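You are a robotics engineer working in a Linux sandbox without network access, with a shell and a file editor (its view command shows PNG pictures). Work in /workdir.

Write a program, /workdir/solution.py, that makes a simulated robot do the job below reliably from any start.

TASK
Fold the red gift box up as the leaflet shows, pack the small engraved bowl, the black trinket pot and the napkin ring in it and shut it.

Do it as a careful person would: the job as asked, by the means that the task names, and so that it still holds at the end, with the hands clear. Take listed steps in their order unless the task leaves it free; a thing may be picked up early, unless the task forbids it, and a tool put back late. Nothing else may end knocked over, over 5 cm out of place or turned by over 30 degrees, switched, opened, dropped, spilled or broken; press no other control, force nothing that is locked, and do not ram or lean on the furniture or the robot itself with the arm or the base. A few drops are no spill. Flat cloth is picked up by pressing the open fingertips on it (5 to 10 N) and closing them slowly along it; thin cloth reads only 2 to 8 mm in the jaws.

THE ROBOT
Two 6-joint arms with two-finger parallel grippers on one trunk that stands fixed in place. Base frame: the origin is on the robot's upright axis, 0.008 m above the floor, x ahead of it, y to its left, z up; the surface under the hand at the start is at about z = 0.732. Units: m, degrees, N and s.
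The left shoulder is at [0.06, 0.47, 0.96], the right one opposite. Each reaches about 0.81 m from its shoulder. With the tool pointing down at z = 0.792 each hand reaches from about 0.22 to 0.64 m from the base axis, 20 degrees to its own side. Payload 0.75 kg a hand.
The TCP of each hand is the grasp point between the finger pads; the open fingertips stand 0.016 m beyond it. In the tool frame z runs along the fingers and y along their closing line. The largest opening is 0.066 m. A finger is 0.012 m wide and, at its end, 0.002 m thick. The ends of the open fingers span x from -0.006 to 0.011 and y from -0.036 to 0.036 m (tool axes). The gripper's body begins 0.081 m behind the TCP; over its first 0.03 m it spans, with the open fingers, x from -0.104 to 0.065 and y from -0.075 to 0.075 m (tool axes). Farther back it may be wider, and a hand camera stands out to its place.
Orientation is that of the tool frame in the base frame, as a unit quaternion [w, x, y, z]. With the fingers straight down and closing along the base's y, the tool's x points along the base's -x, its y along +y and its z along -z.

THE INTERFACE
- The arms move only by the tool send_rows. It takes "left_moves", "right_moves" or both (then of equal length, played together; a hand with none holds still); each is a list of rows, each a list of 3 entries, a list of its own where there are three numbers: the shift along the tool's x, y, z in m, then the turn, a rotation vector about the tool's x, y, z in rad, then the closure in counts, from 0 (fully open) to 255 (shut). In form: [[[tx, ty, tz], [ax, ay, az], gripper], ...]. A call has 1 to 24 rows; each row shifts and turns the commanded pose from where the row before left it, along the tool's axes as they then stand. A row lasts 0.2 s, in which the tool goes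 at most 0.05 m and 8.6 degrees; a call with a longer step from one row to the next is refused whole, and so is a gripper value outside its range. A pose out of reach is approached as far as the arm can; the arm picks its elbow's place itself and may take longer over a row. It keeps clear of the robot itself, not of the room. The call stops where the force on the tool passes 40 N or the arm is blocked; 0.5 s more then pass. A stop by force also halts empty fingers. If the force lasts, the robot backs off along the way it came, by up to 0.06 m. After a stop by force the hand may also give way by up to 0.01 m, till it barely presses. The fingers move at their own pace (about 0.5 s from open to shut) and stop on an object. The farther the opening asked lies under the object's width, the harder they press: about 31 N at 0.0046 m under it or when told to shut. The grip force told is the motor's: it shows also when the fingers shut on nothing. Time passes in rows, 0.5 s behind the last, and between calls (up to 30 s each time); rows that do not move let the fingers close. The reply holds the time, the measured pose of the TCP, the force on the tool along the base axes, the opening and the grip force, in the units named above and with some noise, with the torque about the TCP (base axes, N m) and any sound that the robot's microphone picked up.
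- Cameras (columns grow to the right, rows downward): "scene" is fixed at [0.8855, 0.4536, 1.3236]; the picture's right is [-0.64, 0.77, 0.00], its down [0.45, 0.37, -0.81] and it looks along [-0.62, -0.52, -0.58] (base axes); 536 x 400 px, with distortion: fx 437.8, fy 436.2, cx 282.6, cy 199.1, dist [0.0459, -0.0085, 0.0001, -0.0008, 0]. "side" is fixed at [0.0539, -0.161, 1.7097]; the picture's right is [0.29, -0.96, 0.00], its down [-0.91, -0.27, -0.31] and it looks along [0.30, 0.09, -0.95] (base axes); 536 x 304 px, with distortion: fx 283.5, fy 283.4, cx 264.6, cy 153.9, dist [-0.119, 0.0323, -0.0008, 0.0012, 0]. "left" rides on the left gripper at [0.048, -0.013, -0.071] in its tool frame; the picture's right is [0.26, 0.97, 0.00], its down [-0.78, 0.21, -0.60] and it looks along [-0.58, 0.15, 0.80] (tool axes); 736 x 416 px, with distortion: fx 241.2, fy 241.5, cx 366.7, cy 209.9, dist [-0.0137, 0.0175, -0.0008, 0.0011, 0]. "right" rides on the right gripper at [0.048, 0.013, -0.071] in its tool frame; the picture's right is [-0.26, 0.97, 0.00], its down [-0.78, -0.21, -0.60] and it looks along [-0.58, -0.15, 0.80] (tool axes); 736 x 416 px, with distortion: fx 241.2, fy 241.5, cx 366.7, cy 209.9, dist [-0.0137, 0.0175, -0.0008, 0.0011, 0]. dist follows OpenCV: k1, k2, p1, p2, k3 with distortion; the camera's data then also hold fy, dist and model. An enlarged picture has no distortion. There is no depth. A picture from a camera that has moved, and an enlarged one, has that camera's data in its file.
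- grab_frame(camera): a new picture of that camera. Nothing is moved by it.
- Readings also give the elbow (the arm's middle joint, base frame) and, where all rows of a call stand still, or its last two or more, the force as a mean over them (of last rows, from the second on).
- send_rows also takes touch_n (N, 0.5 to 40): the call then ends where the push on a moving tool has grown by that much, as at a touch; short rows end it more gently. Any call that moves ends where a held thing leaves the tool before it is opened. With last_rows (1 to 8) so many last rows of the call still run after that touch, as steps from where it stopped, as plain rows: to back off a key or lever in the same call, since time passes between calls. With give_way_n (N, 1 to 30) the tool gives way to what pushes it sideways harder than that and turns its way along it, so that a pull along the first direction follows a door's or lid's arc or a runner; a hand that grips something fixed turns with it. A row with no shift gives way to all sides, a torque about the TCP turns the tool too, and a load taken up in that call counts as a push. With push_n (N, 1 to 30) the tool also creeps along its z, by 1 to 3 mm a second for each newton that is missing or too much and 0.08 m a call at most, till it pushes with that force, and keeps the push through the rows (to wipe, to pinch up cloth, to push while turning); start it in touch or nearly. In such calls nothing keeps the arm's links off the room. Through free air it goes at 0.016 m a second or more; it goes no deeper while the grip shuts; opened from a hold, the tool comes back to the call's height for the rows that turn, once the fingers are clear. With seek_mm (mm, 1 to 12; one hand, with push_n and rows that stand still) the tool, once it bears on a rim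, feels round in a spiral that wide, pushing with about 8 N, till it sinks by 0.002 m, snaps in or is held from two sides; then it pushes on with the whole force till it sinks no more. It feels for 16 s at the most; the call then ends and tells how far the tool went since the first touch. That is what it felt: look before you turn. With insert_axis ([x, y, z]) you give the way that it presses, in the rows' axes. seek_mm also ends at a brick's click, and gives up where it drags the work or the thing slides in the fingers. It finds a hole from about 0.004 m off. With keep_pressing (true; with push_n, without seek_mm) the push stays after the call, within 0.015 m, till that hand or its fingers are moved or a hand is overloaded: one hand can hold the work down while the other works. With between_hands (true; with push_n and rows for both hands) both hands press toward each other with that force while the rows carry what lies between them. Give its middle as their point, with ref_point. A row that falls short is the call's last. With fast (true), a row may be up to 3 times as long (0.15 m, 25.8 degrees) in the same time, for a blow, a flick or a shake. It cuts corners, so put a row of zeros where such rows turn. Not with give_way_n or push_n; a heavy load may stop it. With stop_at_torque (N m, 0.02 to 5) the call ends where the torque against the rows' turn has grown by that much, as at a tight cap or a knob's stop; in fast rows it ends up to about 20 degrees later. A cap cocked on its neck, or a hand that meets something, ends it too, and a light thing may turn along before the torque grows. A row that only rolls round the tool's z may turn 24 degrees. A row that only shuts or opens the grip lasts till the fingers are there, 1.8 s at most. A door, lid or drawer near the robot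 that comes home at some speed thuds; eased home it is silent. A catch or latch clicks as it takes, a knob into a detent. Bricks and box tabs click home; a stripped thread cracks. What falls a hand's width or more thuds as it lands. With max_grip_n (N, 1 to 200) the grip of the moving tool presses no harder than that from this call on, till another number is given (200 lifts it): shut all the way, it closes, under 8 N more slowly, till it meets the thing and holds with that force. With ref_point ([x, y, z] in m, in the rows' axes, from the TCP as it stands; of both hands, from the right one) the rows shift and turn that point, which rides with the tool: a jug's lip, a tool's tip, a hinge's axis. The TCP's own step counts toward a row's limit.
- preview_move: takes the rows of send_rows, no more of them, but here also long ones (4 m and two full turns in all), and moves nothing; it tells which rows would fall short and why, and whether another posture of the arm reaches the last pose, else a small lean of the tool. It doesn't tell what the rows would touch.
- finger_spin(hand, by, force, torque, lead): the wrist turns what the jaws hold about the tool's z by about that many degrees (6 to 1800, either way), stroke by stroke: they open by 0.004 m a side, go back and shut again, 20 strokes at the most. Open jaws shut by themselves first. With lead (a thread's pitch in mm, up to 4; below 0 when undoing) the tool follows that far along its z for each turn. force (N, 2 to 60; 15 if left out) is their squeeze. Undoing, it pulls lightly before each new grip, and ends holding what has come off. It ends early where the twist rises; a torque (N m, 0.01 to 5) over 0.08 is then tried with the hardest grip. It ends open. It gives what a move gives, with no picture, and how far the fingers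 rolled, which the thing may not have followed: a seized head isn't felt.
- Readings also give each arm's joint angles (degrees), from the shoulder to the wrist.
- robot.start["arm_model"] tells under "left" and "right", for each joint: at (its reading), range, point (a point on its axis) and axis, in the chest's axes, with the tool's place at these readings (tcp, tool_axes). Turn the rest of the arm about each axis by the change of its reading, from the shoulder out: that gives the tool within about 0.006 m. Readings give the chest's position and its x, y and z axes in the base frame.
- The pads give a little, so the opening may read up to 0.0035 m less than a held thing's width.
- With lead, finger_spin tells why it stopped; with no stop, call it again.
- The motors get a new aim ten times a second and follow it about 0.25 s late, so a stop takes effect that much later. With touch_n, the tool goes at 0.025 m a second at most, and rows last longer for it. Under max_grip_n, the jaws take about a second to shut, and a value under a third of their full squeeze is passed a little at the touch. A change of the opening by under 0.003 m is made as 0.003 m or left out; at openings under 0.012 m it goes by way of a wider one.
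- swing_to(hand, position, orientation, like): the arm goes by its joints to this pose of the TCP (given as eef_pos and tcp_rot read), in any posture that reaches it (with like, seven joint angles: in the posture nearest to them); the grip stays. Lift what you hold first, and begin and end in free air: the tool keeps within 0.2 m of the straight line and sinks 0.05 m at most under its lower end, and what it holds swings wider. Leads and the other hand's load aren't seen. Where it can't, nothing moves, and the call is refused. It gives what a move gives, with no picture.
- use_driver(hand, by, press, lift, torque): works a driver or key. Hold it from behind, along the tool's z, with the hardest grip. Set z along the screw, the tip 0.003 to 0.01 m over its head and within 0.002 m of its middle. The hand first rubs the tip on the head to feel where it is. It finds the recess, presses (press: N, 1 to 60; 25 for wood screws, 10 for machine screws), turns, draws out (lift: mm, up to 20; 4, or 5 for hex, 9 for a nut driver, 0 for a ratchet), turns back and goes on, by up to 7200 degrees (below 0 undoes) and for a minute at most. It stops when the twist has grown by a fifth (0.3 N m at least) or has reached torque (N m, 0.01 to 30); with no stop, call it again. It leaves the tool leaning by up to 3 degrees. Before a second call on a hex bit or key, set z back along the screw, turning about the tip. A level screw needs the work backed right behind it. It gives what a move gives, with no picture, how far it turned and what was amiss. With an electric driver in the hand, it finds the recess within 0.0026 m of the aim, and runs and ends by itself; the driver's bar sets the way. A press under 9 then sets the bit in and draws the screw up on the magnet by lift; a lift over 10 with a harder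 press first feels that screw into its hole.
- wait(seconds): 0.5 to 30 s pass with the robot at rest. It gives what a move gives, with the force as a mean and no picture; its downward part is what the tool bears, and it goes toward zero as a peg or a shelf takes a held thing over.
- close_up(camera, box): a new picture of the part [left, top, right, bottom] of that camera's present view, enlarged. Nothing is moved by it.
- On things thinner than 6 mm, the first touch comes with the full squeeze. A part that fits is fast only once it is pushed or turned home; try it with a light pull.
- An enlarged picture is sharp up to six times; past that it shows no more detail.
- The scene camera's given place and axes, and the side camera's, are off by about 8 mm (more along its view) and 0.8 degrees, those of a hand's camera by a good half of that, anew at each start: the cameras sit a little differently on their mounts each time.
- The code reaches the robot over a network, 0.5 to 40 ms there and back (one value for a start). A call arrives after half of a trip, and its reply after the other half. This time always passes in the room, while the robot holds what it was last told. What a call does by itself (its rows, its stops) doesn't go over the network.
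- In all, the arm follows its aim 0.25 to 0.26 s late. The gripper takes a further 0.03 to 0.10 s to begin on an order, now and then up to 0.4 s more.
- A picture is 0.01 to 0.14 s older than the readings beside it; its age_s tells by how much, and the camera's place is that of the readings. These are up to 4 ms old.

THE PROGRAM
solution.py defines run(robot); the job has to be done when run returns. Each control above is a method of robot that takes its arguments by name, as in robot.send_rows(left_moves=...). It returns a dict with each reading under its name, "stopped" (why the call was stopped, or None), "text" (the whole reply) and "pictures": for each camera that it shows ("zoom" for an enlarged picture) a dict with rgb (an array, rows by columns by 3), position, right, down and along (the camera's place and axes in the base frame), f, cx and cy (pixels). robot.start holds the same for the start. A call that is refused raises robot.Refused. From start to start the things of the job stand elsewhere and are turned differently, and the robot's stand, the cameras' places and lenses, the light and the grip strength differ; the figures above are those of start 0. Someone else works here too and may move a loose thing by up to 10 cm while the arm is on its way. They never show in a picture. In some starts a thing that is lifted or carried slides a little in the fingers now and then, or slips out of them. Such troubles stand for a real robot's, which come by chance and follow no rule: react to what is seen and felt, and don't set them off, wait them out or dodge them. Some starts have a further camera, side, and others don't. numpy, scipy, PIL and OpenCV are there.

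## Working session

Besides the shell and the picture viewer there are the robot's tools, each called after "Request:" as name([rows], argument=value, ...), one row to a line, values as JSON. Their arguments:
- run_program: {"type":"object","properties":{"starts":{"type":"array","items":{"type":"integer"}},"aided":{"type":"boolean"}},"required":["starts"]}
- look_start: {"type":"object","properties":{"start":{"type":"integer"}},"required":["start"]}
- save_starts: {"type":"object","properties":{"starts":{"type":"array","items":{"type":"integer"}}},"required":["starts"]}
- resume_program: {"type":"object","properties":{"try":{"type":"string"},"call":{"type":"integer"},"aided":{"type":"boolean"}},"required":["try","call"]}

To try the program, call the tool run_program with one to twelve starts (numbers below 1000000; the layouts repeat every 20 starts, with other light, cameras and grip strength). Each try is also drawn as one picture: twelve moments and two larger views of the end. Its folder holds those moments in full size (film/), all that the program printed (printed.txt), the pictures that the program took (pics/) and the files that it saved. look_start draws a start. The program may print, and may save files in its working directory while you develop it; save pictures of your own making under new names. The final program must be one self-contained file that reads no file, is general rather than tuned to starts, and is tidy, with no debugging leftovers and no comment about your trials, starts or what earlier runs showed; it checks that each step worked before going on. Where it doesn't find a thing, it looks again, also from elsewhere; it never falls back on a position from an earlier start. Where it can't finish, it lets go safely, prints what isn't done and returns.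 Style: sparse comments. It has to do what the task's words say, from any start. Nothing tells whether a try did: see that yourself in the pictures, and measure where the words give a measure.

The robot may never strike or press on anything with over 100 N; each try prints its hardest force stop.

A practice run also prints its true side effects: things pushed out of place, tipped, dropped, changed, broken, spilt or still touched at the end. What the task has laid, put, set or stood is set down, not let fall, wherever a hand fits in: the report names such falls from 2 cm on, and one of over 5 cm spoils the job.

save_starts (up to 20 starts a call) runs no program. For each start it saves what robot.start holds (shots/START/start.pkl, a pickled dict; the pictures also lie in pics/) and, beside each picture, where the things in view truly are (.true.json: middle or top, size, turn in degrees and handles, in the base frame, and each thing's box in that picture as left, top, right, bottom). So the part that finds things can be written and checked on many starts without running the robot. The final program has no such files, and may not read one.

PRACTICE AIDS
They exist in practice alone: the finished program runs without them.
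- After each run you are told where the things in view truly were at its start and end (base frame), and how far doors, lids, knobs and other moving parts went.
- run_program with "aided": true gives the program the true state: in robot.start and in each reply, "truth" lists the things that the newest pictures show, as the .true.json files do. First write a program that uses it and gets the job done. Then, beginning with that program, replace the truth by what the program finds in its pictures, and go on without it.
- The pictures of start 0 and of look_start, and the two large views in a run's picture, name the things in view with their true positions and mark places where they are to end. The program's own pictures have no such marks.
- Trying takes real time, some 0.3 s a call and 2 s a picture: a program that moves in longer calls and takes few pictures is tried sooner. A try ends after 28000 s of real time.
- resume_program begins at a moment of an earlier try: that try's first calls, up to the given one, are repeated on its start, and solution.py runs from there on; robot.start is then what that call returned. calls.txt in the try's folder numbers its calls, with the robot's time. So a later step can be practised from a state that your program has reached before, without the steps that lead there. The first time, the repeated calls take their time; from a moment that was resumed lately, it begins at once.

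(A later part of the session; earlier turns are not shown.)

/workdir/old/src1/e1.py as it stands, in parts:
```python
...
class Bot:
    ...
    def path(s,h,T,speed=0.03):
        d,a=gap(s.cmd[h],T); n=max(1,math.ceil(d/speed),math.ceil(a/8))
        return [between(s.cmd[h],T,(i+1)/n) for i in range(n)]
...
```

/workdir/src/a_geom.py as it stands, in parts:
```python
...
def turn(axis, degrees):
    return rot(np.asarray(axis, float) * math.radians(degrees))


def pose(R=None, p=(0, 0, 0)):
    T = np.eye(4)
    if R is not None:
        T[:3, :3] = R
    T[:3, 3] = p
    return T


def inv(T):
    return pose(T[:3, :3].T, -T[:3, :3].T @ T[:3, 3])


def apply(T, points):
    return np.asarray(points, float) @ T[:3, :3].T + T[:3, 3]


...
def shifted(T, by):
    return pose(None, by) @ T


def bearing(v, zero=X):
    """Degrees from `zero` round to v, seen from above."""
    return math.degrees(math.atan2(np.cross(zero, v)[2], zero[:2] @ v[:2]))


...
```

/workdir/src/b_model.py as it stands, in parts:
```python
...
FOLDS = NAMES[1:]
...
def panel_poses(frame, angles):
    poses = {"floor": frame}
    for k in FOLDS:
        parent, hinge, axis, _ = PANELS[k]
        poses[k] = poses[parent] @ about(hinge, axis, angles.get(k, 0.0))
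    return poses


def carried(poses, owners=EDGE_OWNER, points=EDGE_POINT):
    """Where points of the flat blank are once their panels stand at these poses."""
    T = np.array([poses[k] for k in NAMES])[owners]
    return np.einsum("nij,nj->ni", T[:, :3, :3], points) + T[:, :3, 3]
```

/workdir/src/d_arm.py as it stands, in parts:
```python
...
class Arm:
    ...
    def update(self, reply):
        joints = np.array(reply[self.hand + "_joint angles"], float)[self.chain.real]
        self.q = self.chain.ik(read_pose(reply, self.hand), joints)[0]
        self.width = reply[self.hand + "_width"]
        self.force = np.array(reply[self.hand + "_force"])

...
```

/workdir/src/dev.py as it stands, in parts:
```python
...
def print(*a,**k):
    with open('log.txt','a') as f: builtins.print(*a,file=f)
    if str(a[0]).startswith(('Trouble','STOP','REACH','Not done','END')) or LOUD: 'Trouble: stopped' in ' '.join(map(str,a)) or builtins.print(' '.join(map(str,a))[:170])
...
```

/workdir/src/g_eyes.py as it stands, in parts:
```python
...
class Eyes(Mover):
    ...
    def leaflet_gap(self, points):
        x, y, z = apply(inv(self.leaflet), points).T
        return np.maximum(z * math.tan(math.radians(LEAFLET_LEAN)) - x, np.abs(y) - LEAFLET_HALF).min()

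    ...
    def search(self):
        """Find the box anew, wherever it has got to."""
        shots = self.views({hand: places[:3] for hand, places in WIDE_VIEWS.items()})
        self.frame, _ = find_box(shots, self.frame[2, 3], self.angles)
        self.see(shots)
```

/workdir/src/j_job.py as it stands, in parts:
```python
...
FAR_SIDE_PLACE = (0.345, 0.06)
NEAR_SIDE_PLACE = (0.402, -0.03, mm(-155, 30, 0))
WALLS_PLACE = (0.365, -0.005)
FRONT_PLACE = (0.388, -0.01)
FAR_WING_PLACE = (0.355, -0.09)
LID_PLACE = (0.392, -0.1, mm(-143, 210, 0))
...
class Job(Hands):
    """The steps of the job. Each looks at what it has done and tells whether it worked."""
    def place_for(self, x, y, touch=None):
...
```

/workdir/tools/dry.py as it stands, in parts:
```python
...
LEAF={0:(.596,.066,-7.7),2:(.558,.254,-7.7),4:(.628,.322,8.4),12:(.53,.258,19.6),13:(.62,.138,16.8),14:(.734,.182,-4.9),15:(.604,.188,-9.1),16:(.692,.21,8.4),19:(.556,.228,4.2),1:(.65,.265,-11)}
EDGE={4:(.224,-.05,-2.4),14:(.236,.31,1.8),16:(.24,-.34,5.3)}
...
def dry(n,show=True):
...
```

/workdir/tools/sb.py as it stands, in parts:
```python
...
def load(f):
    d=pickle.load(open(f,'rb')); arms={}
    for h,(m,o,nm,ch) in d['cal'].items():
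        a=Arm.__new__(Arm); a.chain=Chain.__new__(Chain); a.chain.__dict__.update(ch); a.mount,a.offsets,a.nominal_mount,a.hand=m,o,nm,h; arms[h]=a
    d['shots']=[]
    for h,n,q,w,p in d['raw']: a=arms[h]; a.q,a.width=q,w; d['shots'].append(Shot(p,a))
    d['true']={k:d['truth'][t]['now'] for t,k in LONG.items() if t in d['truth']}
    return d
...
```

View /tmp/a.png

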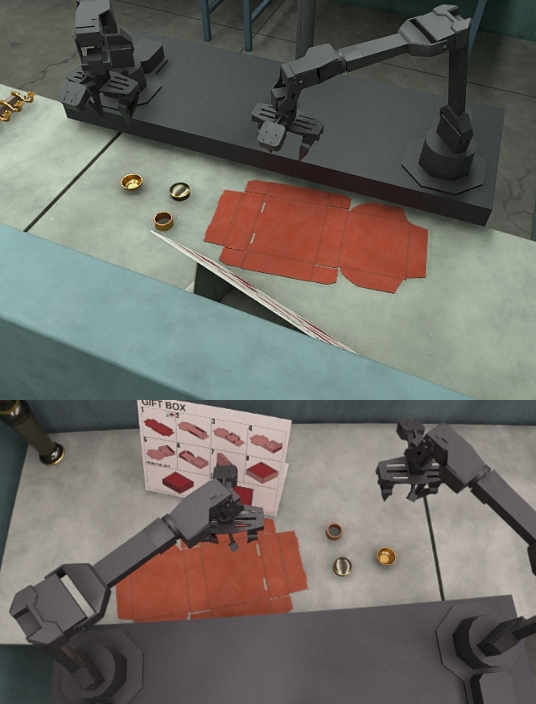

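```bash
cd /workdir; cat src/i_hands.py; cat src/d_arm.py
```

```text
from h_items import *  # BUILD-DROP


class Hands(Porter):
    """Moves that touch the card."""

    def tool(self, tip, lean, jaw, offset=0.0):
        """A hand's pose from figures in the box's frame; `tip` places the lowest corner of a fingertip."""
        T = tool(tip, leaning(*lean), jaw, offset)
        return self.frame @ shifted(T, 0.005 * T[:3, 0] * np.clip(10 * T[2, 0], -1, 1))

    def push(self, *force):
        return self.frame[:3, :3] @ np.array(force, float)

    def height(self, arm):
        return lowest(arm.pose, arm.width) - self.frame[2, 3]

    def land(self, arm, level, force):
        """Lower the fingertip onto what lies at `level` and press on it."""
        goal = shifted(arm.goal, Z * (self.frame[2, 3] + level - lowest(arm.goal, arm.opening)))
        self.go(arm, Step(goal, speed=0.004), Step(force=-0.5 * force * Z), Step(force=-force * Z), Step())
        for extra in (3, 6, 9):
            if self.height(arm) < level + 0.002 or np.linalg.norm(arm.force) > 28:
                break
            self.go(arm, Step(force=-(force + extra) * Z))
        arm.weight = arm.press.copy()

    def hold(self, arm, point, lean, force=22):
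        """Pin the card to the table with the shut fingers."""
        self.travel(arm, self.tool(mm(*point, 12), (0, arm.side * lean), -arm.side * X), 0.0)
        self.land(arm, CARD / 2, force)

    def lifting(self, arm):
        """Steps that take the force off where the hand stands, so that it drags nothing, and lift it."""
        return [Step(arm.pose, force=0.4 * arm.press * Z), Step(shifted(arm.pose, 0.004 * Z), force=np.zeros(3)),
                Step(shifted(arm.pose, 0.02 * Z), speed=0.008)]

    def let_go(self, *arms):
        self.play({arm: self.lifting(arm) for arm in arms})

    def back_off(self, arm):
        """Open fingers that hold something, and draw a hand that is low back along them."""
        if self.height(arm) < 0.14:
            if arm.opening < arm.width - 0.001:
                self.grip(arm, min(OPEN, arm.width + 0.016))
            self.go(arm, Step(arm.pose @ pose(None, -0.04 * Z), speed=0.008))

    def shove(self, target, force=12):
        """Press on both ends of the flat blank and take it along."""
        def ease(spot):
            return 0.2 * abs(spot[1]) - abs(min(apply(T, spot)[0] for T in (self.frame, target)) - 0.32)

        plans = {}
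        for arm, ys in ((self.left, (260, 210, 165, 110)), (self.right, (-115, -50))):
            spot = max((mm(x, y, 2) for x in (-70, -35, 0, 35, 75) for y in ys), key=ease)
            tips = [apply(between(self.frame, target, s), spot) for s in np.linspace(0, 1, 5)]
            home = np.cross(Z, unit((arm.shoulder - tips[2]) * [1, 1, 0]))
            for lean in range(0, 31, 3):
                poses = [tool(tip + 0.012 * Z, turn(home, lean) @ -Z, -arm.side * X) for tip in tips]
                if max(map(arm.stretch, poses)) < REACH:
                    break
            else:
                continue
            self.travel(arm, poses[0], 0.0)
            self.land(arm, CARD / 2, force)
            down = arm.goal[:3, 3] - poses[0][:3, 3]
            plans[arm] = [Step(shifted(T, down), force=arm.press + 0.35 * force * unit(b - a), speed=0.006)
                          for T, a, b in zip(poses[1:], tips, tips[1:])] + [Step()]
        self.play(plans)
        self.let_go(*plans)

    def drag(self, target):
        """Take the box along by a side that stands."""
        arm, name, lean = (self.left, "near_side", 15) if self.angles["near_side"] > 60 else (self.right, "far_side", -27)
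        x = 96.5 + 0.7 * (90 - self.angles[name])
        self.travel(arm, self.tool(mm(-arm.side * x, arm.side * 55, 36), (0, lean), -arm.side * X), 0.026)
        self.grip(arm, 0.0)
        self.go(arm, Step(shifted(target @ inv(self.frame) @ arm.pose, 0.001 * Z), speed=0.006), Step())
        self.grip(arm, 0.026)

    def braced(self, arm, steps):
        """Run one hand's steps while the other, which holds the card, meets their sideways force."""
        holder = self.other(arm)
        holder.weight = holder.weight + max(0.0, np.linalg.norm(holder.force) - 32) * Z
        counter = [Step(force=None if s.force is None else holder.weight - 0.7 * s.force * [1, 1, 0]) for s in steps]
        self.play({arm: steps, holder: counter})

    def polar(self, arm, hinge, axis, finger):
        """Radius and angle of one fingertip about a hinge of the lying card."""
        p = apply(inv(self.frame) @ arm.pose, TIP + finger * arm.width / 2 * Y) - hinge
        out = p @ np.cross(Z, axis)
        return math.hypot(out, p[2]), math.degrees(math.atan2(p[2], out))

    def jaw_for(self, arm, out):
        """Closing direction across a flap's edge that keeps the bulky side of the hand from the other hand."""
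        return -arm.side * X if abs(out[0]) > 0.5 else Y

    def lift_flap(self, arm, name, across, length, top, bite):
        """Catch the edge of a flap that lies flat with one fingertip, pushing with `bite` newtons, and raise it by friction."""
        _, hinge, axis, _ = PANELS[name]
        out, along = np.cross(Z, axis), np.abs(axis)
        jaw = self.jaw_for(arm, out)
        push, sideways, angle, reached = bite + 2, 0.0, 0.0, 0.0

        def at(radius, angle, up=0.0):
            tip = hinge + across * along + radius * (turn(axis, angle) @ out) + (up - 0.001) * Z
            return self.tool(tip, 5 * out[:2], jaw, OPEN / 2 * (jaw @ out))

        def force(angle):
            return self.push(*sideways * along - push * turn(axis, angle) @ out)

        def adjust(angle):
            felt = arm.felt @ self.frame[:3, :3]
            radial = -felt @ out / max(0.5, math.cos(math.radians(angle)))
            return (np.clip(push + 0.8 * (np.interp(angle, [16, 30], [bite, 6]) - radial), 6, bite + 7),
                    np.clip(sideways - 0.7 * felt @ along, -4, 4))

        self.travel(arm, at(length + 0.005, 0, 0.01), OPEN)
        self.land(arm, -CARD / 2, 7)
        down = arm.press.copy()
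        self.braced(arm, [Step(at(length, 0, -0.001), force=force(0) + down, speed=0.001), Step()])
        self.braced(arm, [Step(force=force(0) + s * down) for s in (1, 0.8, 0.6, 0.4, 0.2, 0)])
        hinge = hinge + out * np.clip(self.polar(arm, hinge, axis, jaw @ out)[0] - length, -0.006, 0.006)
        while reached < top and angle < top + 25:
            speed = 0.003 if angle else 0.001
            angle += math.degrees((0.008 if angle else 0.005) / length)
            self.braced(arm, [Step(at(length, angle), force=force(angle), speed=speed)])
            radius, there = self.polar(arm, hinge, axis, jaw @ out)
            if radius < length - 0.0065:
                break
            reached = there
            push, sideways = adjust(there)
        self.braced(arm, [Step(at(length + 0.005, max(reached, 8) + 4), force=np.zeros(3), speed=0.002),
                          Step(at(length + 0.014, max(reached, 8)), speed=0.005)])
        self.angles[name] = max(0.0, 0.5 * (reached - 10))
        return self.angles[name] if reached > 30 else 0.0

    def sweep_flap(self, name, across, length, top, lean, outward):
        """Push a flap that stands off the table from outside with one finger's pad, over to `top`, and let it set."""
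        arm = self.left
        _, hinge, axis, _ = PANELS[name]
        out = np.cross(Z, axis)
        jaw, lean = self.jaw_for(arm, out), outward * out[:2] + lean * np.abs(axis[:2])

        def at(angle, off=0.0):
            R = turn(axis, angle)
            edge = R @ (length * out - (CARD / 2 + off) * Z)
            tip = edge - 0.01 * R @ out if angle > 80 else edge - 0.01 * Z
            tip[2] = max(tip[2], 0.001)
            return self.tool(hinge + across * np.abs(axis) + tip, lean, jaw, OPEN / 2 * (jaw @ out))

        def force(angle):
            R = turn(axis, angle)
            return self.push(*angle / 28 * R[:, 2] * [1, 1, angle > 90] - np.interp(angle, [40, 70], [5, 0]) * R @ out)

        start = max(8, self.angles[name] - 3)
        angles = np.linspace(start, top, math.ceil((top - start) / 10) + 1)
        self.travel(arm, shifted(at(start), 0.01 * self.push(*out)), OPEN, clear=0.075)
        self.braced(arm, [Step(at(a), force=force(a), speed=0.004 if a < 60 else 0.006) for a in angles] + [Step()])
        self.rest(7)
        self.braced(arm, [Step(at(a, 0.002), force=np.zeros(3), speed=0.01) for a in np.linspace(top, 55, 10)])
        self.angles[name] = 0.64 * (top - 10)

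    def fold_ear(self, arm, sx):
        """Swing an ear of a standing side round with the outer finger, pushing low down."""
        def at(x, y, opening=OPEN):
            T = self.tool(mm(sx * (x - 500 * opening), arm.side * y, 10), (0, arm.side * 11), -arm.side * X)
            return Step(T, opening, speed=0.007)

        self.travel(arm, at(121, 123).T, OPEN)
        self.go(arm, at(98, 125), at(82, 122), at(67, 114), at(57, 100), at(54, 80), at(55, 62), at(61, 53), Step())
        self.rest(6)
        # Leaving toward the middle draws the side upright.
        self.go(arm, at(46, 54, 0.055), at(35, 66, 0.04), at(30, 85, 0.03))

    def right_side(self, sx):
        """Push a side that leans out upright."""
        arm = self.right

        def at(x, push=0):
            return Step(self.tool(mm(sx * (x - 33), -62, 38), (0, -14), X), force=self.push(-sx * push, 0, 0), speed=0.004)

        self.travel(arm, at(125).T, OPEN, clear=0.11)
        self.braced(arm, [at(96, 5), Step(), Step()])
        self.rest(7)
        self.braced(arm, [at(112)])
        self.angles["far_side" if sx > 0 else "near_side"] = 87.0

    def push_front(self):
        """Get under the lifted inner wall and push the front wall up by it."""
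        def at(y, z, push=0):
            return Step(self.tool(mm(0, y, z), (0, -28), Y), 0.0, self.push(0, push, 0), 0.004)

        self.travel(self.right, at(-209, 1).T, 0.0)
        self.braced(self.right, [at(-197, 1, 4), at(-189, 21, 4), at(-175, 48, 3), at(-133, 84, 2), at(-101, 93, 2),
                                 at(-80, 93, 1), at(-105, 90), at(-135, 80), at(-165, 65)])
        self.angles.update(front=35, top=5, inner=17)

    def crease_top(self):
        """Break the stiff crease at the front wall's top, with the pads keeping the crease beside it straight."""
        arm = self.right

        def at(front, top, opening=0.0, off=0.0):
            along = turn(-X, front + top) @ Y
            tip = -HALF_Y * Y - WALL * turn(-X, front) @ Y + (0.002 - off) * along
            return Step(self.frame @ tool(tip, along, Y), opening, speed=0.006)

        front, top = self.angles["front"] + 5, 0.5 * (self.angles["top"] + self.angles["inner"])
        self.travel(arm, at(front, top, off=0.07).T, 0.056, clear=0.11)
        self.go(arm, at(front, top, 0.056), at(52, 3, 0.02), Step())
        self.grip(arm, 0.0)
        self.go(arm, at(35, 35), at(20, 70), at(8, 100), at(4, 122), Step())
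        self.rest(7)
        self.go(arm, at(10, 90), at(18, 66))
        self.grip(arm, 0.04)
        self.go(arm, at(18, 66, 0.04, 0.07))
        self.angles.update(front=16, top=58, inner=16)

    def roll_front(self):
        """Raise the front wall with one finger and bring the inner wall down over the ears with the other."""
        arm, down = self.right, 0

        def at(y, z, lean, opening=66):
            T = self.tool(mm(20, y, z), (0, -lean), Y, -opening / 2000)
            return Step(T, opening / 1000, self.push(0, lean / 30, -down), 0.004)

        def on_wall(front, up):
            return at(*(turn(-X, front) @ [0, -up, -1.6] - 86.5 * Y)[1:], 42 + front / 8)

        start = self.angles["front"] - 7 if self.angles["front"] > 35 else 2
        self.travel(arm, on_wall(start, 75).T, OPEN, clear=0.11)
        self.braced(arm, [on_wall(front, 45) for front in np.linspace(start, 82, 8)])
        down = 3
        for z, lean, opening in ((41, 52, 55), (38, 52, 44), (37, 42, 40), (37, 32, 38), (36, 22, 38), (36, 12, 39),
                                 (35, 3, 40), (33, 0, 35), (30, 0, 30), (24, 0, 30), (17, 0, 30), (16, 0, 30)):
            self.braced(arm, [at(-93, z, lean, opening)])
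            down = np.clip(down + 350 * (arm.pose - arm.goal)[2, 3], 0, 15)
        if self.height(arm) > 0.03:
            raise Failed("the inner wall won't roll over")

    def rock_wall(self):
        """Pinch the rolled wall and rock it, so that its tabs ride over the floor to their slots."""
        arm = self.right
        for tilt in (10, 12, 14, 14, 14):
            self.grip(arm, 0.0)
            if arm.width < 0.005:
                break
            upright = pose(arm.goal[:3, :3], arm.pose[:3, 3])
            self.go(arm, *[Step(about(apply(upright, TIP), self.frame[:3, 0], angle) @ upright, force=np.zeros(3), speed=0.004)
                           for angle in (tilt, tilt, tilt, tilt, -4, -4, 0, 0)])
            if arm.width < 0.0105:
                return self.go(arm, arm.pose)
            self.rest(3)
            self.grip(arm, 0.03)
        raise Failed("the inner wall won't lie against the front wall")

    def seat_tabs(self, heard):
        """Press on the top of the pinched wall with the other hand till the tabs click home."""
        left, right = self.left, self.right
        self.let_go(left)
        wall = apply(inv(self.frame) @ right.pose, TIP) * Y
        above = self.tool(wall + mm(-72, 3, 68), (-21, 12), 0.45 * Y - X)
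        beside = shifted(above, self.push(-0.01, 0.07, 0.01))
        self.travel(left, beside, 0.0, clear=0.07)
        self.go(left, Step(above, speed=0.012), Step())
        self.land(left, 0.057, 14)
        for force in (26, 29, 32, 32, 32, 32):
            home = self.clicks > heard
            self.grip(right, 0.0, 5)
            while -left.press[2] < force and np.linalg.norm(left.force) < 31:
                self.go(left, Step(force=left.press - 3 * Z))
            self.rest(5)
            if home:
                break
            self.grip(right, 0.0)
        self.grip(right, 0.034)
        self.go(left, *self.lifting(left), beside)

    def hold_wall(self, y, lean, force):
        """Press on the top of the finished front wall, with the fingertips across its creases."""
        self.travel(self.right, self.tool(mm(0, y, 66), (0, -lean), X), 0.0, clear=0.075)
        self.land(self.right, WALL + CARD / 2, force)

    def crease_back(self):
        """Raise the back wall by the lid's near wing, which leaves the lid's own crease straight."""
        arm, tilt = self.left, self.angles["near_wing"] - 90
        T = self.tool(mm(-92 + 0.44 * tilt, 205, 25), (0, 0), -X)
        T = about(apply(T, TIP), self.frame[:3, 1], tilt) @ about(apply(T, TIP), self.frame[:3, 0], -36) @ T

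        def at(back):
            return about(apply(self.frame, HALF_Y * Y), self.frame[:3, 0], back) @ T

        self.travel(arm, at(self.angles["back"]), 0.026)
        self.grip(arm, 0.0)
        self.go(arm, *[Step(at(back), speed=0.008) for back in np.linspace(self.angles["back"], 56, 9)])
        self.rest(7)
        self.go(arm, *[Step(at(back), speed=0.008) for back in (42, 28)])
        self.grip(arm, 0.026)
        self.go(arm, arm.goal @ pose(None, -0.05 * Z))

    def on_lid(self, back, lid, out=None, lean=None, down=0, speed=0.008):
        """A step for the left fingertip: on the lid's outside, `out` mm from its crease, or else under its far edge."""
        T = panel_poses(np.eye(4), {"back": back, "lid": lid})["lid"]
        tip = apply(T, mm(0, 139.7 + out, -1.6)) if out else apply(T, mm(0, 304.8, 0)) - 0.035 * Z
        lean = lean or np.interp(tip[2], [0.02, 0.12], [32, 42])
        return Step(self.tool(tip, (-8, lean), Y), 0.0, -down * Z, speed)

    def raise_lid(self):
        """Push the back wall upright by the lid's far edge."""
        arm, back = self.left, self.angles["back"] + 0.75 * self.angles["lid"]
        steps = [self.on_lid(b, min(10, b / 4)) for b in np.linspace(back - 3, 60, 6)]
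        self.travel(arm, shifted(steps[0].T, self.push(0, 0.025, 0)), 0.0, clear=self.tallest + 0.02)
        self.go(arm, *steps, self.on_lid(75, 14, 135), self.on_lid(88, 16, 135))

    def on_tuck(self, lid, tuck):
        T = panel_poses(np.eye(4), {"back": 88, "lid": lid, "tuck": tuck})["tuck"]
        tip = apply(T, mm(0, 333, -1.6)) - mm(0, 9.3, 3.7)
        return Step(self.tool(tip, (0, -22), X), 0.0, self.push(0, 2.5, 0), 0.003)

    def tuck_in(self):
        """Fold the upright lid down while the right hand steers its flap in behind the front wall."""
        left, right = self.left, self.right

        def lid(angle, down):
            return [self.on_lid(88, angle, 60, 35, down, 0.003), Step()]

        self.go(left, self.on_lid(88, 34, 130, 45), self.on_lid(88, 47, 130, 45, 0, 0.005),
                self.on_lid(88, 58, 130, 42, 0, 0.005), self.on_lid(88, 64, 110, 38, 1, 0.003), *lid(69, 3))
        self.go(right, *self.lifting(right)[:2], self.tool(mm(0, -106, 62), (0, -35), X),
                self.tool(mm(0, -104, 82), (0, -22), X), self.on_tuck(69, 90), self.on_tuck(69, 105), Step())
        self.play({right: [self.on_tuck(75, 105), Step(), self.on_tuck(79, 103)], left: lid(75, 3) + lid(79, 3) + lid(82, 5)})
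        self.go(right, Step(self.tool(mm(0, -115, 66), (0, -22), X), force=np.zeros(3)))
        self.go(left, *lid(92, 4), *lid(92, 9), *lid(92, 14))
        self.rest(7)
        self.let_go(left)
from c_vision import *  # BUILD-DROP


TIP = np.array([0.0025, 0.0, 0.016])
OPEN = 0.066
WRIST, REACH = 0.2, 0.56
PLATE = np.array([0.165, np.inf, 0.83])
# Per joint: stiffness (N m per degree), friction's play (degrees), and play and sag per N m of weight borne.
STIFFNESS = np.array([3.0, 4.2, 3.5, 0.6, 0.8, 0.5])
PLAY = np.array([0.165, 0.46, 0.39, 0.17, 0.21, 0.22])
LOADED_PLAY = np.array([0, 0.1, 0, 0, 0, 0])
SAG = np.array([0, 0.21, 0.08, 0.5, 0.3, 0])


class Failed(Exception):
    pass


class Lost(Failed):
    pass


def mm(*p):
    return np.array(p, float) / 1000


def leaning(dx, dy):
    """Direction of the fingers when the hand leans toward +x by dx and toward +y by dy degrees."""
    return -unit([math.tan(math.radians(dx)), math.tan(math.radians(dy)), 1])


def lowest(T, opening):
    """Height of the lowest corner of the fingertips."""
    return apply(T, [TIP + [x, y * opening / 2, 0] for x in (-0.005, 0.005) for y in (1, -1)])[:, 2].min()


def tool(tip, along, jaw, offset=0.0):
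    """Tool pose with the fingers along `along`, closing along `jaw`, and the tip point `offset` up the jaw at `tip`."""
    z = unit(along)
    y = unit(jaw - z * (np.asarray(jaw) @ z))
    R = np.c_[np.cross(y, z), y, z]
    return pose(R, np.asarray(tip) - R @ (TIP + offset * Y))


def read_pose(reply, hand):
    w, x, y, z = reply[hand + "_tcp_rot"]
    return pose(Rotation.from_quat([x, y, z, w]).as_matrix(), reply[hand + "_eef_pos"])


class Arm:
    """One arm: the motors' readings, their calibration and the pose last commanded."""

    def __init__(self, start, hand):
        self.hand, self.side = hand, 1 if hand == "left" else -1
        self.chain = Chain(start["arm_model"][hand], np.array(start["chest position"]))
        self.shoulder = self.chain.point[1]
        self.offsets = np.zeros(6)
        self.nominal_mount = inv(self.chain.tool) @ camera_reading(start["pictures"][hand])
        self.mount = self.nominal_mount.copy()
        self.update(start)
        self.command, self.adrift = read_pose(start, hand), True
        self.opening = OPEN
        self.relax()

    def relax(self):
        """Aim at where the hand is, with no force."""
        self.aim, self.lead, self.press, self.weight = self.q.copy(), np.zeros(6), np.zeros(3), np.zeros(3)

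    def update(self, reply):
        joints = np.array(reply[self.hand + "_joint angles"], float)[self.chain.real]
        self.q = self.chain.ik(read_pose(reply, self.hand), joints)[0]
        self.width = reply[self.hand + "_width"]
        self.force = np.array(reply[self.hand + "_force"])

    @property
    def pose(self):
        return self.chain.fk(self.q + self.offsets)

    @property
    def goal(self):
        return self.chain.fk(self.aim + self.offsets)

    def joints(self, T, seed=None):
        q, ok = self.chain.ik(T, (self.aim if seed is None else seed) + self.offsets)
        return q - self.offsets, ok and q[2] > 17

    def stretch(self, T):
        return np.linalg.norm(apply(T, -WRIST * Z) - self.shoulder)

    def posture(self, T):
        """The joints for T with the wrist bent down and rolled least from where it is, or None."""
        way = T[:3, 3] - self.shoulder
        waist = self.aim[0] + self.chain.axis[0, 2] * bearing(way, apply(self.goal, -WRIST * Z) - self.shoulder)
        ends = [self.joints(T, np.r_[waist, self.aim[1:3], 0, 70, roll]) for roll in (-120, 0, 120)]
        ends = [q for q, ok in ends if ok and q[4] > 10 and abs(q[5]) < 172]
        return min(ends, key=lambda q: abs(q[5] - self.aim[5]), default=None)

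    def loads(self, q):
        """Joint torques from the arm's weight, and per newton pushed at the fingertip."""
        T, points, axes = self.chain.links(q)
        elbow, wrist = points[2], points[4]
        masses = [(1, 0.8, 0.7 * elbow + 0.3 * points[1]), (2, 0.32, 0.65 * elbow + 0.35 * wrist),
                  (3, 0.41, 0.15 * elbow + 0.85 * wrist), (4, 0.12, wrist + 0.045 * T[:3, 2]),
                  (5, 0.6, apply(T, [-0.012, 0, -0.1]))]
        weight = sum(9.81 * mass * (np.cross(Z, place - points) * axes).sum(1) * (np.arange(6) <= link)
                     for link, mass, place in masses)
        return weight, np.cross(axes, apply(T, TIP) - points)

    def lead_to(self, T, force):
        """The command that brings the tool to T, each joint led through its friction, and presses with `force`."""
        q, ok = self.joints(T)
        if not ok:
            raise Failed(f"the {self.hand} arm can't reach {np.round(T[:3, 3], 3)}")
        self.lead = np.clip(self.lead + (q - self.aim) / 0.08, -1, 1)
        self.aim = q
        weight, levers = self.loads(q)
        return self.chain.fk(q + self.lead * (PLAY + LOADED_PLAY * np.abs(weight)) - SAG * weight
                             + levers @ force / STIFFNESS)

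    @property
    def felt(self):
        """The force that the fingertip exerts, from how far the joints trail their command."""
        weight, levers = self.loads(self.q)
        trail = self.chain.ik(self.command, self.q)[0] - self.q + SAG * weight
        play = PLAY + LOADED_PLAY * np.abs(weight)
        return np.linalg.lstsq(levers / (STIFFNESS * play)[:, None], trail / play, rcond=None)[0]


class Step:
    """A waypoint of one hand; what is left out stays as it was."""

    def __init__(self, T=None, opening=None, force=None, speed=0.025):
        self.T, self.opening, self.force, self.speed = T, opening, force, speed


class Mover:
    def __init__(self, robot):
        self.robot = robot
        self.arms = {hand: Arm(robot.start, hand) for hand in HANDS}
        self.left, self.right = self.arms.values()
        self.clicks = 0

    def other(self, arm):
        return self.right if arm is self.left else self.left

    def took(self, reply):
        self.reply = reply
        self.clicks += reply["text"].count("click")
        for arm in self.arms.values():
            arm.update(reply)
            if reply["stopped"] or "out of reach" in reply["text"]:
                arm.command, arm.adrift = read_pose(reply, arm.hand), True
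        return reply

    def swing(self, arm, T):
        """Go by the joints, after which the commanded pose is known again."""
        q, _ = arm.joints(T, arm.q)
        command = arm.chain.fk(q)
        x, y, z, w = Rotation.from_matrix(command[:3, :3]).as_quat()
        like = np.zeros(7)
        like[arm.chain.real] = q
        self.took(self.robot.swing_to(hand=arm.hand, position=command[:3, 3].tolist(), orientation=[w, x, y, z],
                                      like=like.tolist()))
        arm.command, arm.adrift = command, False
        arm.relax()

    def play(self, plans, carrying=False):
        """Run the hands through their lists of steps, side by side."""
        try:
            track = list(self.commands(plans))
            while track:
                track = self.send(track)
                stop = self.reply["stopped"]
                if stop and (carrying or "left the tool" not in stop) or "out of reach" in self.reply["text"]:
                    raise Failed(stop or "a pose was out of reach")
        except Failed:
            for arm in plans:
                arm.relax()
            raise

    def commands(self, plans):
        for i in range(max(map(len, plans.values()))):
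            legs = {}
            for arm, steps in plans.items():
                step = steps[i] if i < len(steps) else Step()
                start = arm.goal
                legs[arm] = (start, start if step.T is None else step.T, arm.opening,
                             arm.opening if step.opening is None else step.opening, arm.press,
                             arm.press if step.force is None else np.asarray(step.force, float), step.speed)
            count = max(max(1, math.ceil(gap(a, b)[0] / speed), math.ceil(gap(a, b)[1] / min(7, 500 * speed)))
                        for a, b, *_, speed in legs.values())
            for s in np.arange(1, count + 1) / count:
                row = {arm: (arm.command, arm.opening) for arm in self.arms.values()}
                for arm, (a, b, open0, open1, press0, press1, _) in legs.items():
                    arm.opening, arm.press = open0 + s * (open1 - open0), press0 + s * (press1 - press0)
                    row[arm] = arm.lead_to(between(a, b, s), arm.press), arm.opening
                yield row

    def send(self, track):
        """Send as much of a track of commands as one call takes, and return the part that didn't run."""
        rows, done, counts = {arm: [] for arm in track[0]}, 0, []
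        while done < len(track) and len(counts) < 24:
            counts.append(done)
            ways = [gap(arm.command, T) for arm, (T, _) in track[done].items()]
            parts = max(math.ceil(max(distance / 0.049, angle / 8.4, 1e-9)) for distance, angle in ways)
            for arm, (T, opening) in track[done].items():
                there = between(arm.command, T, 1 / parts)
                row, arm.command = inv(arm.command) @ there, there
                rows[arm].append([row[:3, 3].tolist(), rotvec(row[:3, :3]).tolist(), round(255 * (1 - opening / OPEN))])
            done += parts == 1
        reply = self.took(self.robot.send_rows(**{arm.hand + "_moves": r for arm, r in rows.items()}))
        row = re.search(r"row (\d+)", reply["stopped"] or "")
        return track[counts[int(row[1]) - 1] if row else done:]

    def go(self, arm, *steps, carrying=False):
        self.play({arm: [s if isinstance(s, Step) else Step(s) for s in steps]}, carrying)

    def grip(self, arm, opening, most=200):
        arm.opening = opening
        row = [[0, 0, 0], [0, 0, 0], round(255 * (1 - opening / OPEN))]
        self.took(self.robot.send_rows(**{arm.hand + "_moves": [row] * 2}, max_grip_n=most))

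    def rest(self, seconds):
        self.took(self.robot.wait(seconds=seconds))

    def shot(self, arm):
        return Shot(self.robot.grab_frame(camera=arm.hand)["pictures"][arm.hand], arm)
```

```bash
cd /workdir
python3 - <<'E'
import re
s=open('tools/dry.py').read()
s=re.sub(r"LEAF=\{.*\n","LEAF={0:(.596,.066,-7.7),1:(.662,.264,-11.9),2:(.558,.254,-7.7),3:(.632,.068,8.4),4:(.628,.322,8.4),5:(.606,.296,2.8),7:(.69,.212,2.1),8:(.628,.132,6.3),10:(.668,.086,4.9),11:(.684,.022,-8.4),12:(.53,.258,19.6),13:(.62,.138,16.8),14:(.734,.182,-4.9),15:(.604,.188,-9.1),16:(.692,.21,8.4),17:(.632,.094,6.3),18:(.562,.204,-18.2),19:(.556,.228,4.2)}\n",s)
s=re.sub(r"EDGE=\{.*\n","EDGE={1:(.232,.35,-4.5),2:(.22,-.552,6.7),4:(.224,-.05,-3.1),5:(.234,-.092,7.4),7:(.242,.33,-1),14:(.242,.278,1.1),16:(.24,-.34,5.3),17:(.208,.32,-.3)}\n",s)
open('tools/dry.py','w').write(s)
E
cat > /tmp/pl.py <<'E'
import sys,re; sys.path.insert(0,'/workdir/src')
from j_job import *
s=open('/workdir/tools/dry.py').read()
exec(re.search(r"LEAF=.*",s)[0]); exec(re.search(r"EDGE=.*",s)[0])
def job(n):
    j=Job.__new__(Job); j.frame=pose(None,[0,0,.74]); j.angles=dict.fromkeys(FOLDS,0.)
    x,y,a=LEAF.get(n,(.66,.25,0)); j.leaflet=pose(turn(Z,a),[x,y,.7384]); x,y,a=EDGE.get(n,(.18,0,0)); j.edge=pose(turn(Z,a),[x,y,.7384]); return j
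ST=[(FAR_SIDE_PLACE,{}),(NEAR_SIDE_PLACE,dict(far_side=85,far_front_ear=-13,far_back_ear=-13)),(WALLS_PLACE,dict(near_side=85,near_front_ear=-13,near_back_ear=-13)),(FRONT_PLACE,{k:88 for k in FOLDS if 'ear' in k and 'side' not in k and 'wing' not in k}),(FAR_WING_PLACE,dict(front=90,top=90,inner=90)),(LID_PLACE,dict(far_wing=92))]
if __name__=='__main__':
  for n in range(20):
    j=job(n); o=[]
    for p,a in ST:
        j.angles.update(a); T=j.place_for(*p); o.append(f"{T[0,3]*1000:.0f},{T[1,3]*1000:.0f},y{bearing(T[:3,0]):.0f} g{j.leaflet_gap(apply(T,carried(panel_poses(np.eye(4),j.angles))))*1000:.0f}")
    print(n,' | '.join(o))
E
python3 /tmp/pl.py; cat src/b_model.py | head -60; python3 -c "
import pickle;d=pickle.load(open('shots/0/start.pkl','rb'));print([j['range'] for j in d['arm_model']['left']['joints']])"
```

```text
0 345,60,y0 g86 | 402,-30,y0 g52 | 365,-5,y0 g92 | 388,-10,y0 g80 | 355,-90,y0 g108 | 392,-100,y0 g72
1 345,60,y0 g105 | 402,-30,y0 g99 | 365,-5,y0 g132 | 388,-10,y0 g113 | 355,-90,y0 g133 | 392,-100,y0 g110
2 345,60,y0 g31 | 404,-32,y4 g19 | 365,-5,y0 g46 | 388,-10,y0 g23 | 355,-90,y0 g45 | 392,-100,y0 g37
3 345,60,y0 g108 | 402,-30,y0 g65 | 365,-5,y0 g98 | 388,-10,y0 g76 | 355,-90,y0 g120 | 392,-100,y0 g127
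4 345,60,y0 g141 | 402,-30,y0 g98 | 365,-5,y0 g131 | 388,-10,y0 g109 | 355,-90,y0 g153 | 392,-100,y0 g160
5 345,60,y0 g119 | 402,-30,y0 g68 | 365,-5,y0 g104 | 388,-10,y0 g81 | 355,-90,y0 g118 | 392,-100,y0 g126
6 345,60,y0 g165 | 402,-30,y0 g120 | 365,-5,y0 g157 | 388,-10,y0 g134 | 355,-90,y0 g167 | 392,-100,y0 g170
7 345,60,y0 g198 | 402,-30,y0 g149 | 365,-5,y0 g185 | 388,-10,y0 g162 | 355,-90,y0 g198 | 392,-100,y0 g206
8 345,60,y0 g122 | 402,-30,y0 g75 | 365,-5,y0 g109 | 388,-10,y0 g87 | 355,-90,y0 g128 | 392,-100,y0 g135
9 345,60,y0 g165 | 402,-30,y0 g120 | 365,-5,y0 g157 | 388,-10,y0 g134 | 355,-90,y0 g167 | 392,-100,y0 g170
10 345,60,y0 g163 | 402,-30,y0 g114 | 365,-5,y0 g149 | 388,-10,y0 g126 | 355,-90,y0 g166 | 392,-100,y0 g173
11 345,60,y0 g177 | 402,-30,y0 g142 | 365,-5,y0 g183 | 388,-10,y0 g170 | 355,-90,y0 g201 | 392,-100,y0 g163
12 345,60,y0 g18 | 404,-33,y6 g17 | 365,-5,y0 g21 | 388,-10,y4 g17 | 355,-90,y0 g59 | 392,-100,y0 g62
13 345,60,y0 g74 | 402,-30,y0 g45 | 365,-5,y0 g74 | 388,-10,y0 g53 | 355,-90,y0 g108 | 392,-100,y0 g112
14 345,60,y0 g220 | 410,-40,y0 g182 | 365,-5,y0 g230 | 388,-10,y0 g208 | 355,-90,y0 g234 | 396,-105,y0 g208
15 345,60,y0 g71 | 402,-30,y0 g60 | 365,-5,y0 g94 | 388,-10,y0 g75 | 355,-90,y0 g97 | 392,-100,y0 g71
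16 345,60,y0 g188 | 402,-30,y0 g145 | 365,-5,y0 g178 | 388,-10,y0 g156 | 355,-90,y0 g200 | 392,-100,y0 g207
17 345,60,y0 g122 | 402,-30,y0 g75 | 365,-5,y0 g109 | 388,-10,y0 g87 | 355,-90,y0 g128 | 392,-100,y0 g135
18 345,60,y14 g-9 | 405,-33,y14 g2 | 365,-5,y0 g27 | 388,-10,y14 g9 | 355,-90,y0 g35 | 439,-156,y14 g2
19 345,60,y0 g65 | 403,-31,y2 g23 | 365,-5,y0 g50 | 388,-10,y0 g27 | 355,-90,y0 g66 | 392,-100,y0 g73
from a_geom import *  # BUILD-DROP


# The blank in its own frame: x toward the far side wall, y toward the lid, z up, origin mid-floor.
CARD = 0.0032
HALF_X, HALF_Y, WALL = 0.0965, 0.0865, 0.0532


def mirrored(half):
    return half + [(-x, y) for x, y in reversed(half)]


def blank_panels():
    """name: (parent, hinge point, hinge axis, outline); outlines in mm."""
    panels = {
        "floor": (None, (0, 0), X, mirrored([(96.5, -86.5), (96.5, 86.5)])),
        "front": ("floor", (0, -86.5), -X, mirrored([(96.5, -86.5), (98, -93), (98, -139.7)])),
        "top": ("front", (0, -139.7), -X, mirrored([(93.4, -139.7), (93.2, -146.3)])),
        "inner": ("top", (0, -146.3), -X, mirrored(
            [(93.2, -146.3), (90.3, -195.8), (70.7, -195.8), (68.2, -198.7), (37.9, -198.7), (35, -195.8)])),
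        "back": ("floor", (0, 86.5), X, mirrored([(97, 86.5), (97, 139.7)])),
        "lid": ("back", (0, 139.7), X, mirrored(
            [(93.7, 139.7), (93.7, 145.3), (92, 145.3), (92, 296), (93.7, 296), (93.7, 303.2)])),
        "tuck": ("lid", (0, 303.2), X, mirrored([(88, 303.2), (76.3, 347.6)])),
    }
    for tag, s in (("far", 1), ("near", -1)):
        def flip(points, t=1):
            return [(s * x, t * y) for x, y in points]
        ear = [(100, 83.2), (100, 142.2), (137.3, 142.2), (147.6, 122.4), (147.6, 83.2)]
        wing = [(92, 145.3), (101.6, 146.7), (110.2, 152.2), (120, 162.8), (129, 176.4), (138, 194.5),
                (138, 277.7), (93.7, 296), (92, 296)]
        side = [(96.5, -83.2), (149.7, -83.2), (149.7, 83.2), (96.5, 83.2)]
        panels[tag + "_side"] = ("floor", (s * 96.5, 0), -s * Y, flip(side))
        panels[tag + "_front_ear"] = (tag + "_side", (0, -83.2), -X, flip(ear, -1))
        panels[tag + "_back_ear"] = (tag + "_side", (0, 83.2), X, flip(ear))
        panels[tag + "_wing"] = ("lid", (s * 92, 0), -s * Y, flip(wing))
    return {k: (parent, np.array([*hinge, 0.0]) / 1000, axis, np.array(outline, float) / 1000)
            for k, (parent, hinge, axis, outline) in panels.items()}


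PANELS = blank_panels()
NAMES = list(PANELS)
FOLDS = NAMES[1:]
SLOTS = [np.array([(s * 35, -82.5), (s * 71.6, -82.5), (s * 71.6, -77.5), (s * 35, -77.5)]) / 1000 for s in (1, -1)]


def inside(polygon, points):
    x, y = points[:, :1], points[:, 1:2]
    (x0, y0), (x1, y1) = polygon.T, np.roll(polygon, -1, 0).T
    crosses = ((y0 > y) != (y1 > y)) & (x < x0 + (y - y0) * (x1 - x0) / (y1 - y0 + 1e-12))
    return crosses.sum(1) % 2 == 1


def edge_samples(step=0.004):
    """Points along both faces' borders: panel number, point, outward normal, and whether the card is cut there."""
    samples = []
    for i, ring, sense in [(i, PANELS[k][3], 1) for i, k in enumerate(NAMES)] + [(0, s, -1) for s in SLOTS]:
        for a, b in zip(ring, np.roll(ring, -1, 0)):
            count = int(np.linalg.norm(b - a) / step)
            if count < 2:Traceback (most recent call last):
  File "<string>", line 2, in <module>
    import pickle;d=pickle.load(open('shots/0/start.pkl','rb'));print([j['range'] for j in d['arm_model']['left']['joints']])
                                                                                           ~~~~~~~~~~~~~~~~~~~~~~^^^^^^^^^^
KeyError: 'joints'
```

```bash
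cd /workdir; cat > /tmp/pl2.py <<'E'
exec(open('/tmp/pl.py').read().split("if __name__")[0])
def place(j,x,y,touch=None,yaw=0,dy=0):
    T = pose(turn(Z, yaw), [x, y+dy, j.frame[2, 3]])
    if touch is not None:
        short = max(x + touch[0] - apply(T, touch)[0], 0.008 - apply(inv(j.edge) @ T, touch)[0])
        T = shifted(T, [short, -1.2 * short, 0])
    return T
j=job(int(sys.argv[1]))
for i,(p,a) in enumerate(ST):
    j.angles.update(a); card=carried(panel_poses(np.eye(4),j.angles))
    if i in(2,4): continue
    print(p[:2])
    for dy in(-.06,-.04,-.02,0,.02,.04,.06):
        print(f'{dy:5.2f}',*[f'{j.leaflet_gap(apply(place(j,*p,yaw=yaw,dy=dy),card))*1000:4.0f}' for yaw in range(-12,13,2)])
E
python3 /tmp/pl2.py 18; cat b; nproc
```

```text
(0.345, 0.06)
-0.06   -2   -1    0    0    1    2    1    2    2    1    1    1    1
-0.04    2    2    2    2    3    2    1    1    1    0   -1   -2   -3
-0.02    5    5    5    4    4    3    2    0   -1   -2   -3   -4   -6
 0.00    9    8    7    6    5    3    2    0   -2   -4   -5   -7   -9
 0.02   13   11    9    7    6    4    2    0   -2   -3   -5   -7  -10
 0.04   17   14   12   10    9    6    4    1   -2   -5   -8  -11  -14
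 0.06   22   19   16   13    9    7    4   -0   -3   -5   -7   -8  -10
(0.402, -0.03)
-0.06  -43  -38  -33  -28  -22  -16  -10   -3    1    4    5    7    9
-0.04  -37  -32  -27  -22  -16  -10   -4   -1    1    3    4    5    7
-0.02  -31  -26  -21  -15  -10   -4   -2   -1    0    1    1    2    3
 0.00  -24  -20  -15   -9   -3   -2   -2   -1   -1   -1   -1    0    1
 0.02  -18  -13   -8   -3   -1   -1   -2   -2   -3   -2   -2   -3   -3
 0.04  -12   -7   -2    1    0   -1   -3   -3   -4   -4   -5   -5   -5
 0.06   -6   -1    4    3    1   -0   -2   -4   -4   -6   -7   -7   -9
(0.388, -0.01)
-0.06  -36  -29  -21  -14   -6    2    9   11   12   14   16   17   18
-0.04  -30  -23  -15   -7    0    8    9   10   11   12   13   14   15
-0.02  -24  -16   -9   -1    7    8    9   10   11   12   12   12   12
 0.00  -18  -10   -3    5    8    9    9   10   10   10    9    9    9
 0.02  -11   -4    4    9    9    9   10    9    8    7    7    7    6
 0.04   -5    2   10   11   10   10    9    8    7    6    6    4    2
 0.06    1    9   14   13   12   10    9    7    6    5    3    2    0
(0.392, -0.1)
-0.06   26   21   17   15   14   11    9    9    8    8    9    9   10
-0.04   30   24   19   15   12    8    8    8    6    7    6    6    8
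-0.02   33   27   21   17   13    9    6    4    2    3    5    5    5
 0.00   37   30   23   18   14   10    6    4    2   -0   -0   -1   -2
 0.02   40   33   26   20   14    9    5    3    1   -1   -3   -4   -4
 0.04   44   36   28   22   15   10    5    2   -1   -3   -5   -6   -8
 0.06   48   39   31   23   17   11    6    1   -2   -5   -7  -10  -11
#!/bin/sh
cd /workdir && python3 build.py a_geom b_model c_vision d_arm e_track f_find g_eyes h_items i_hands j_job dev x && python3 tools/dry.py "$@"
2
```

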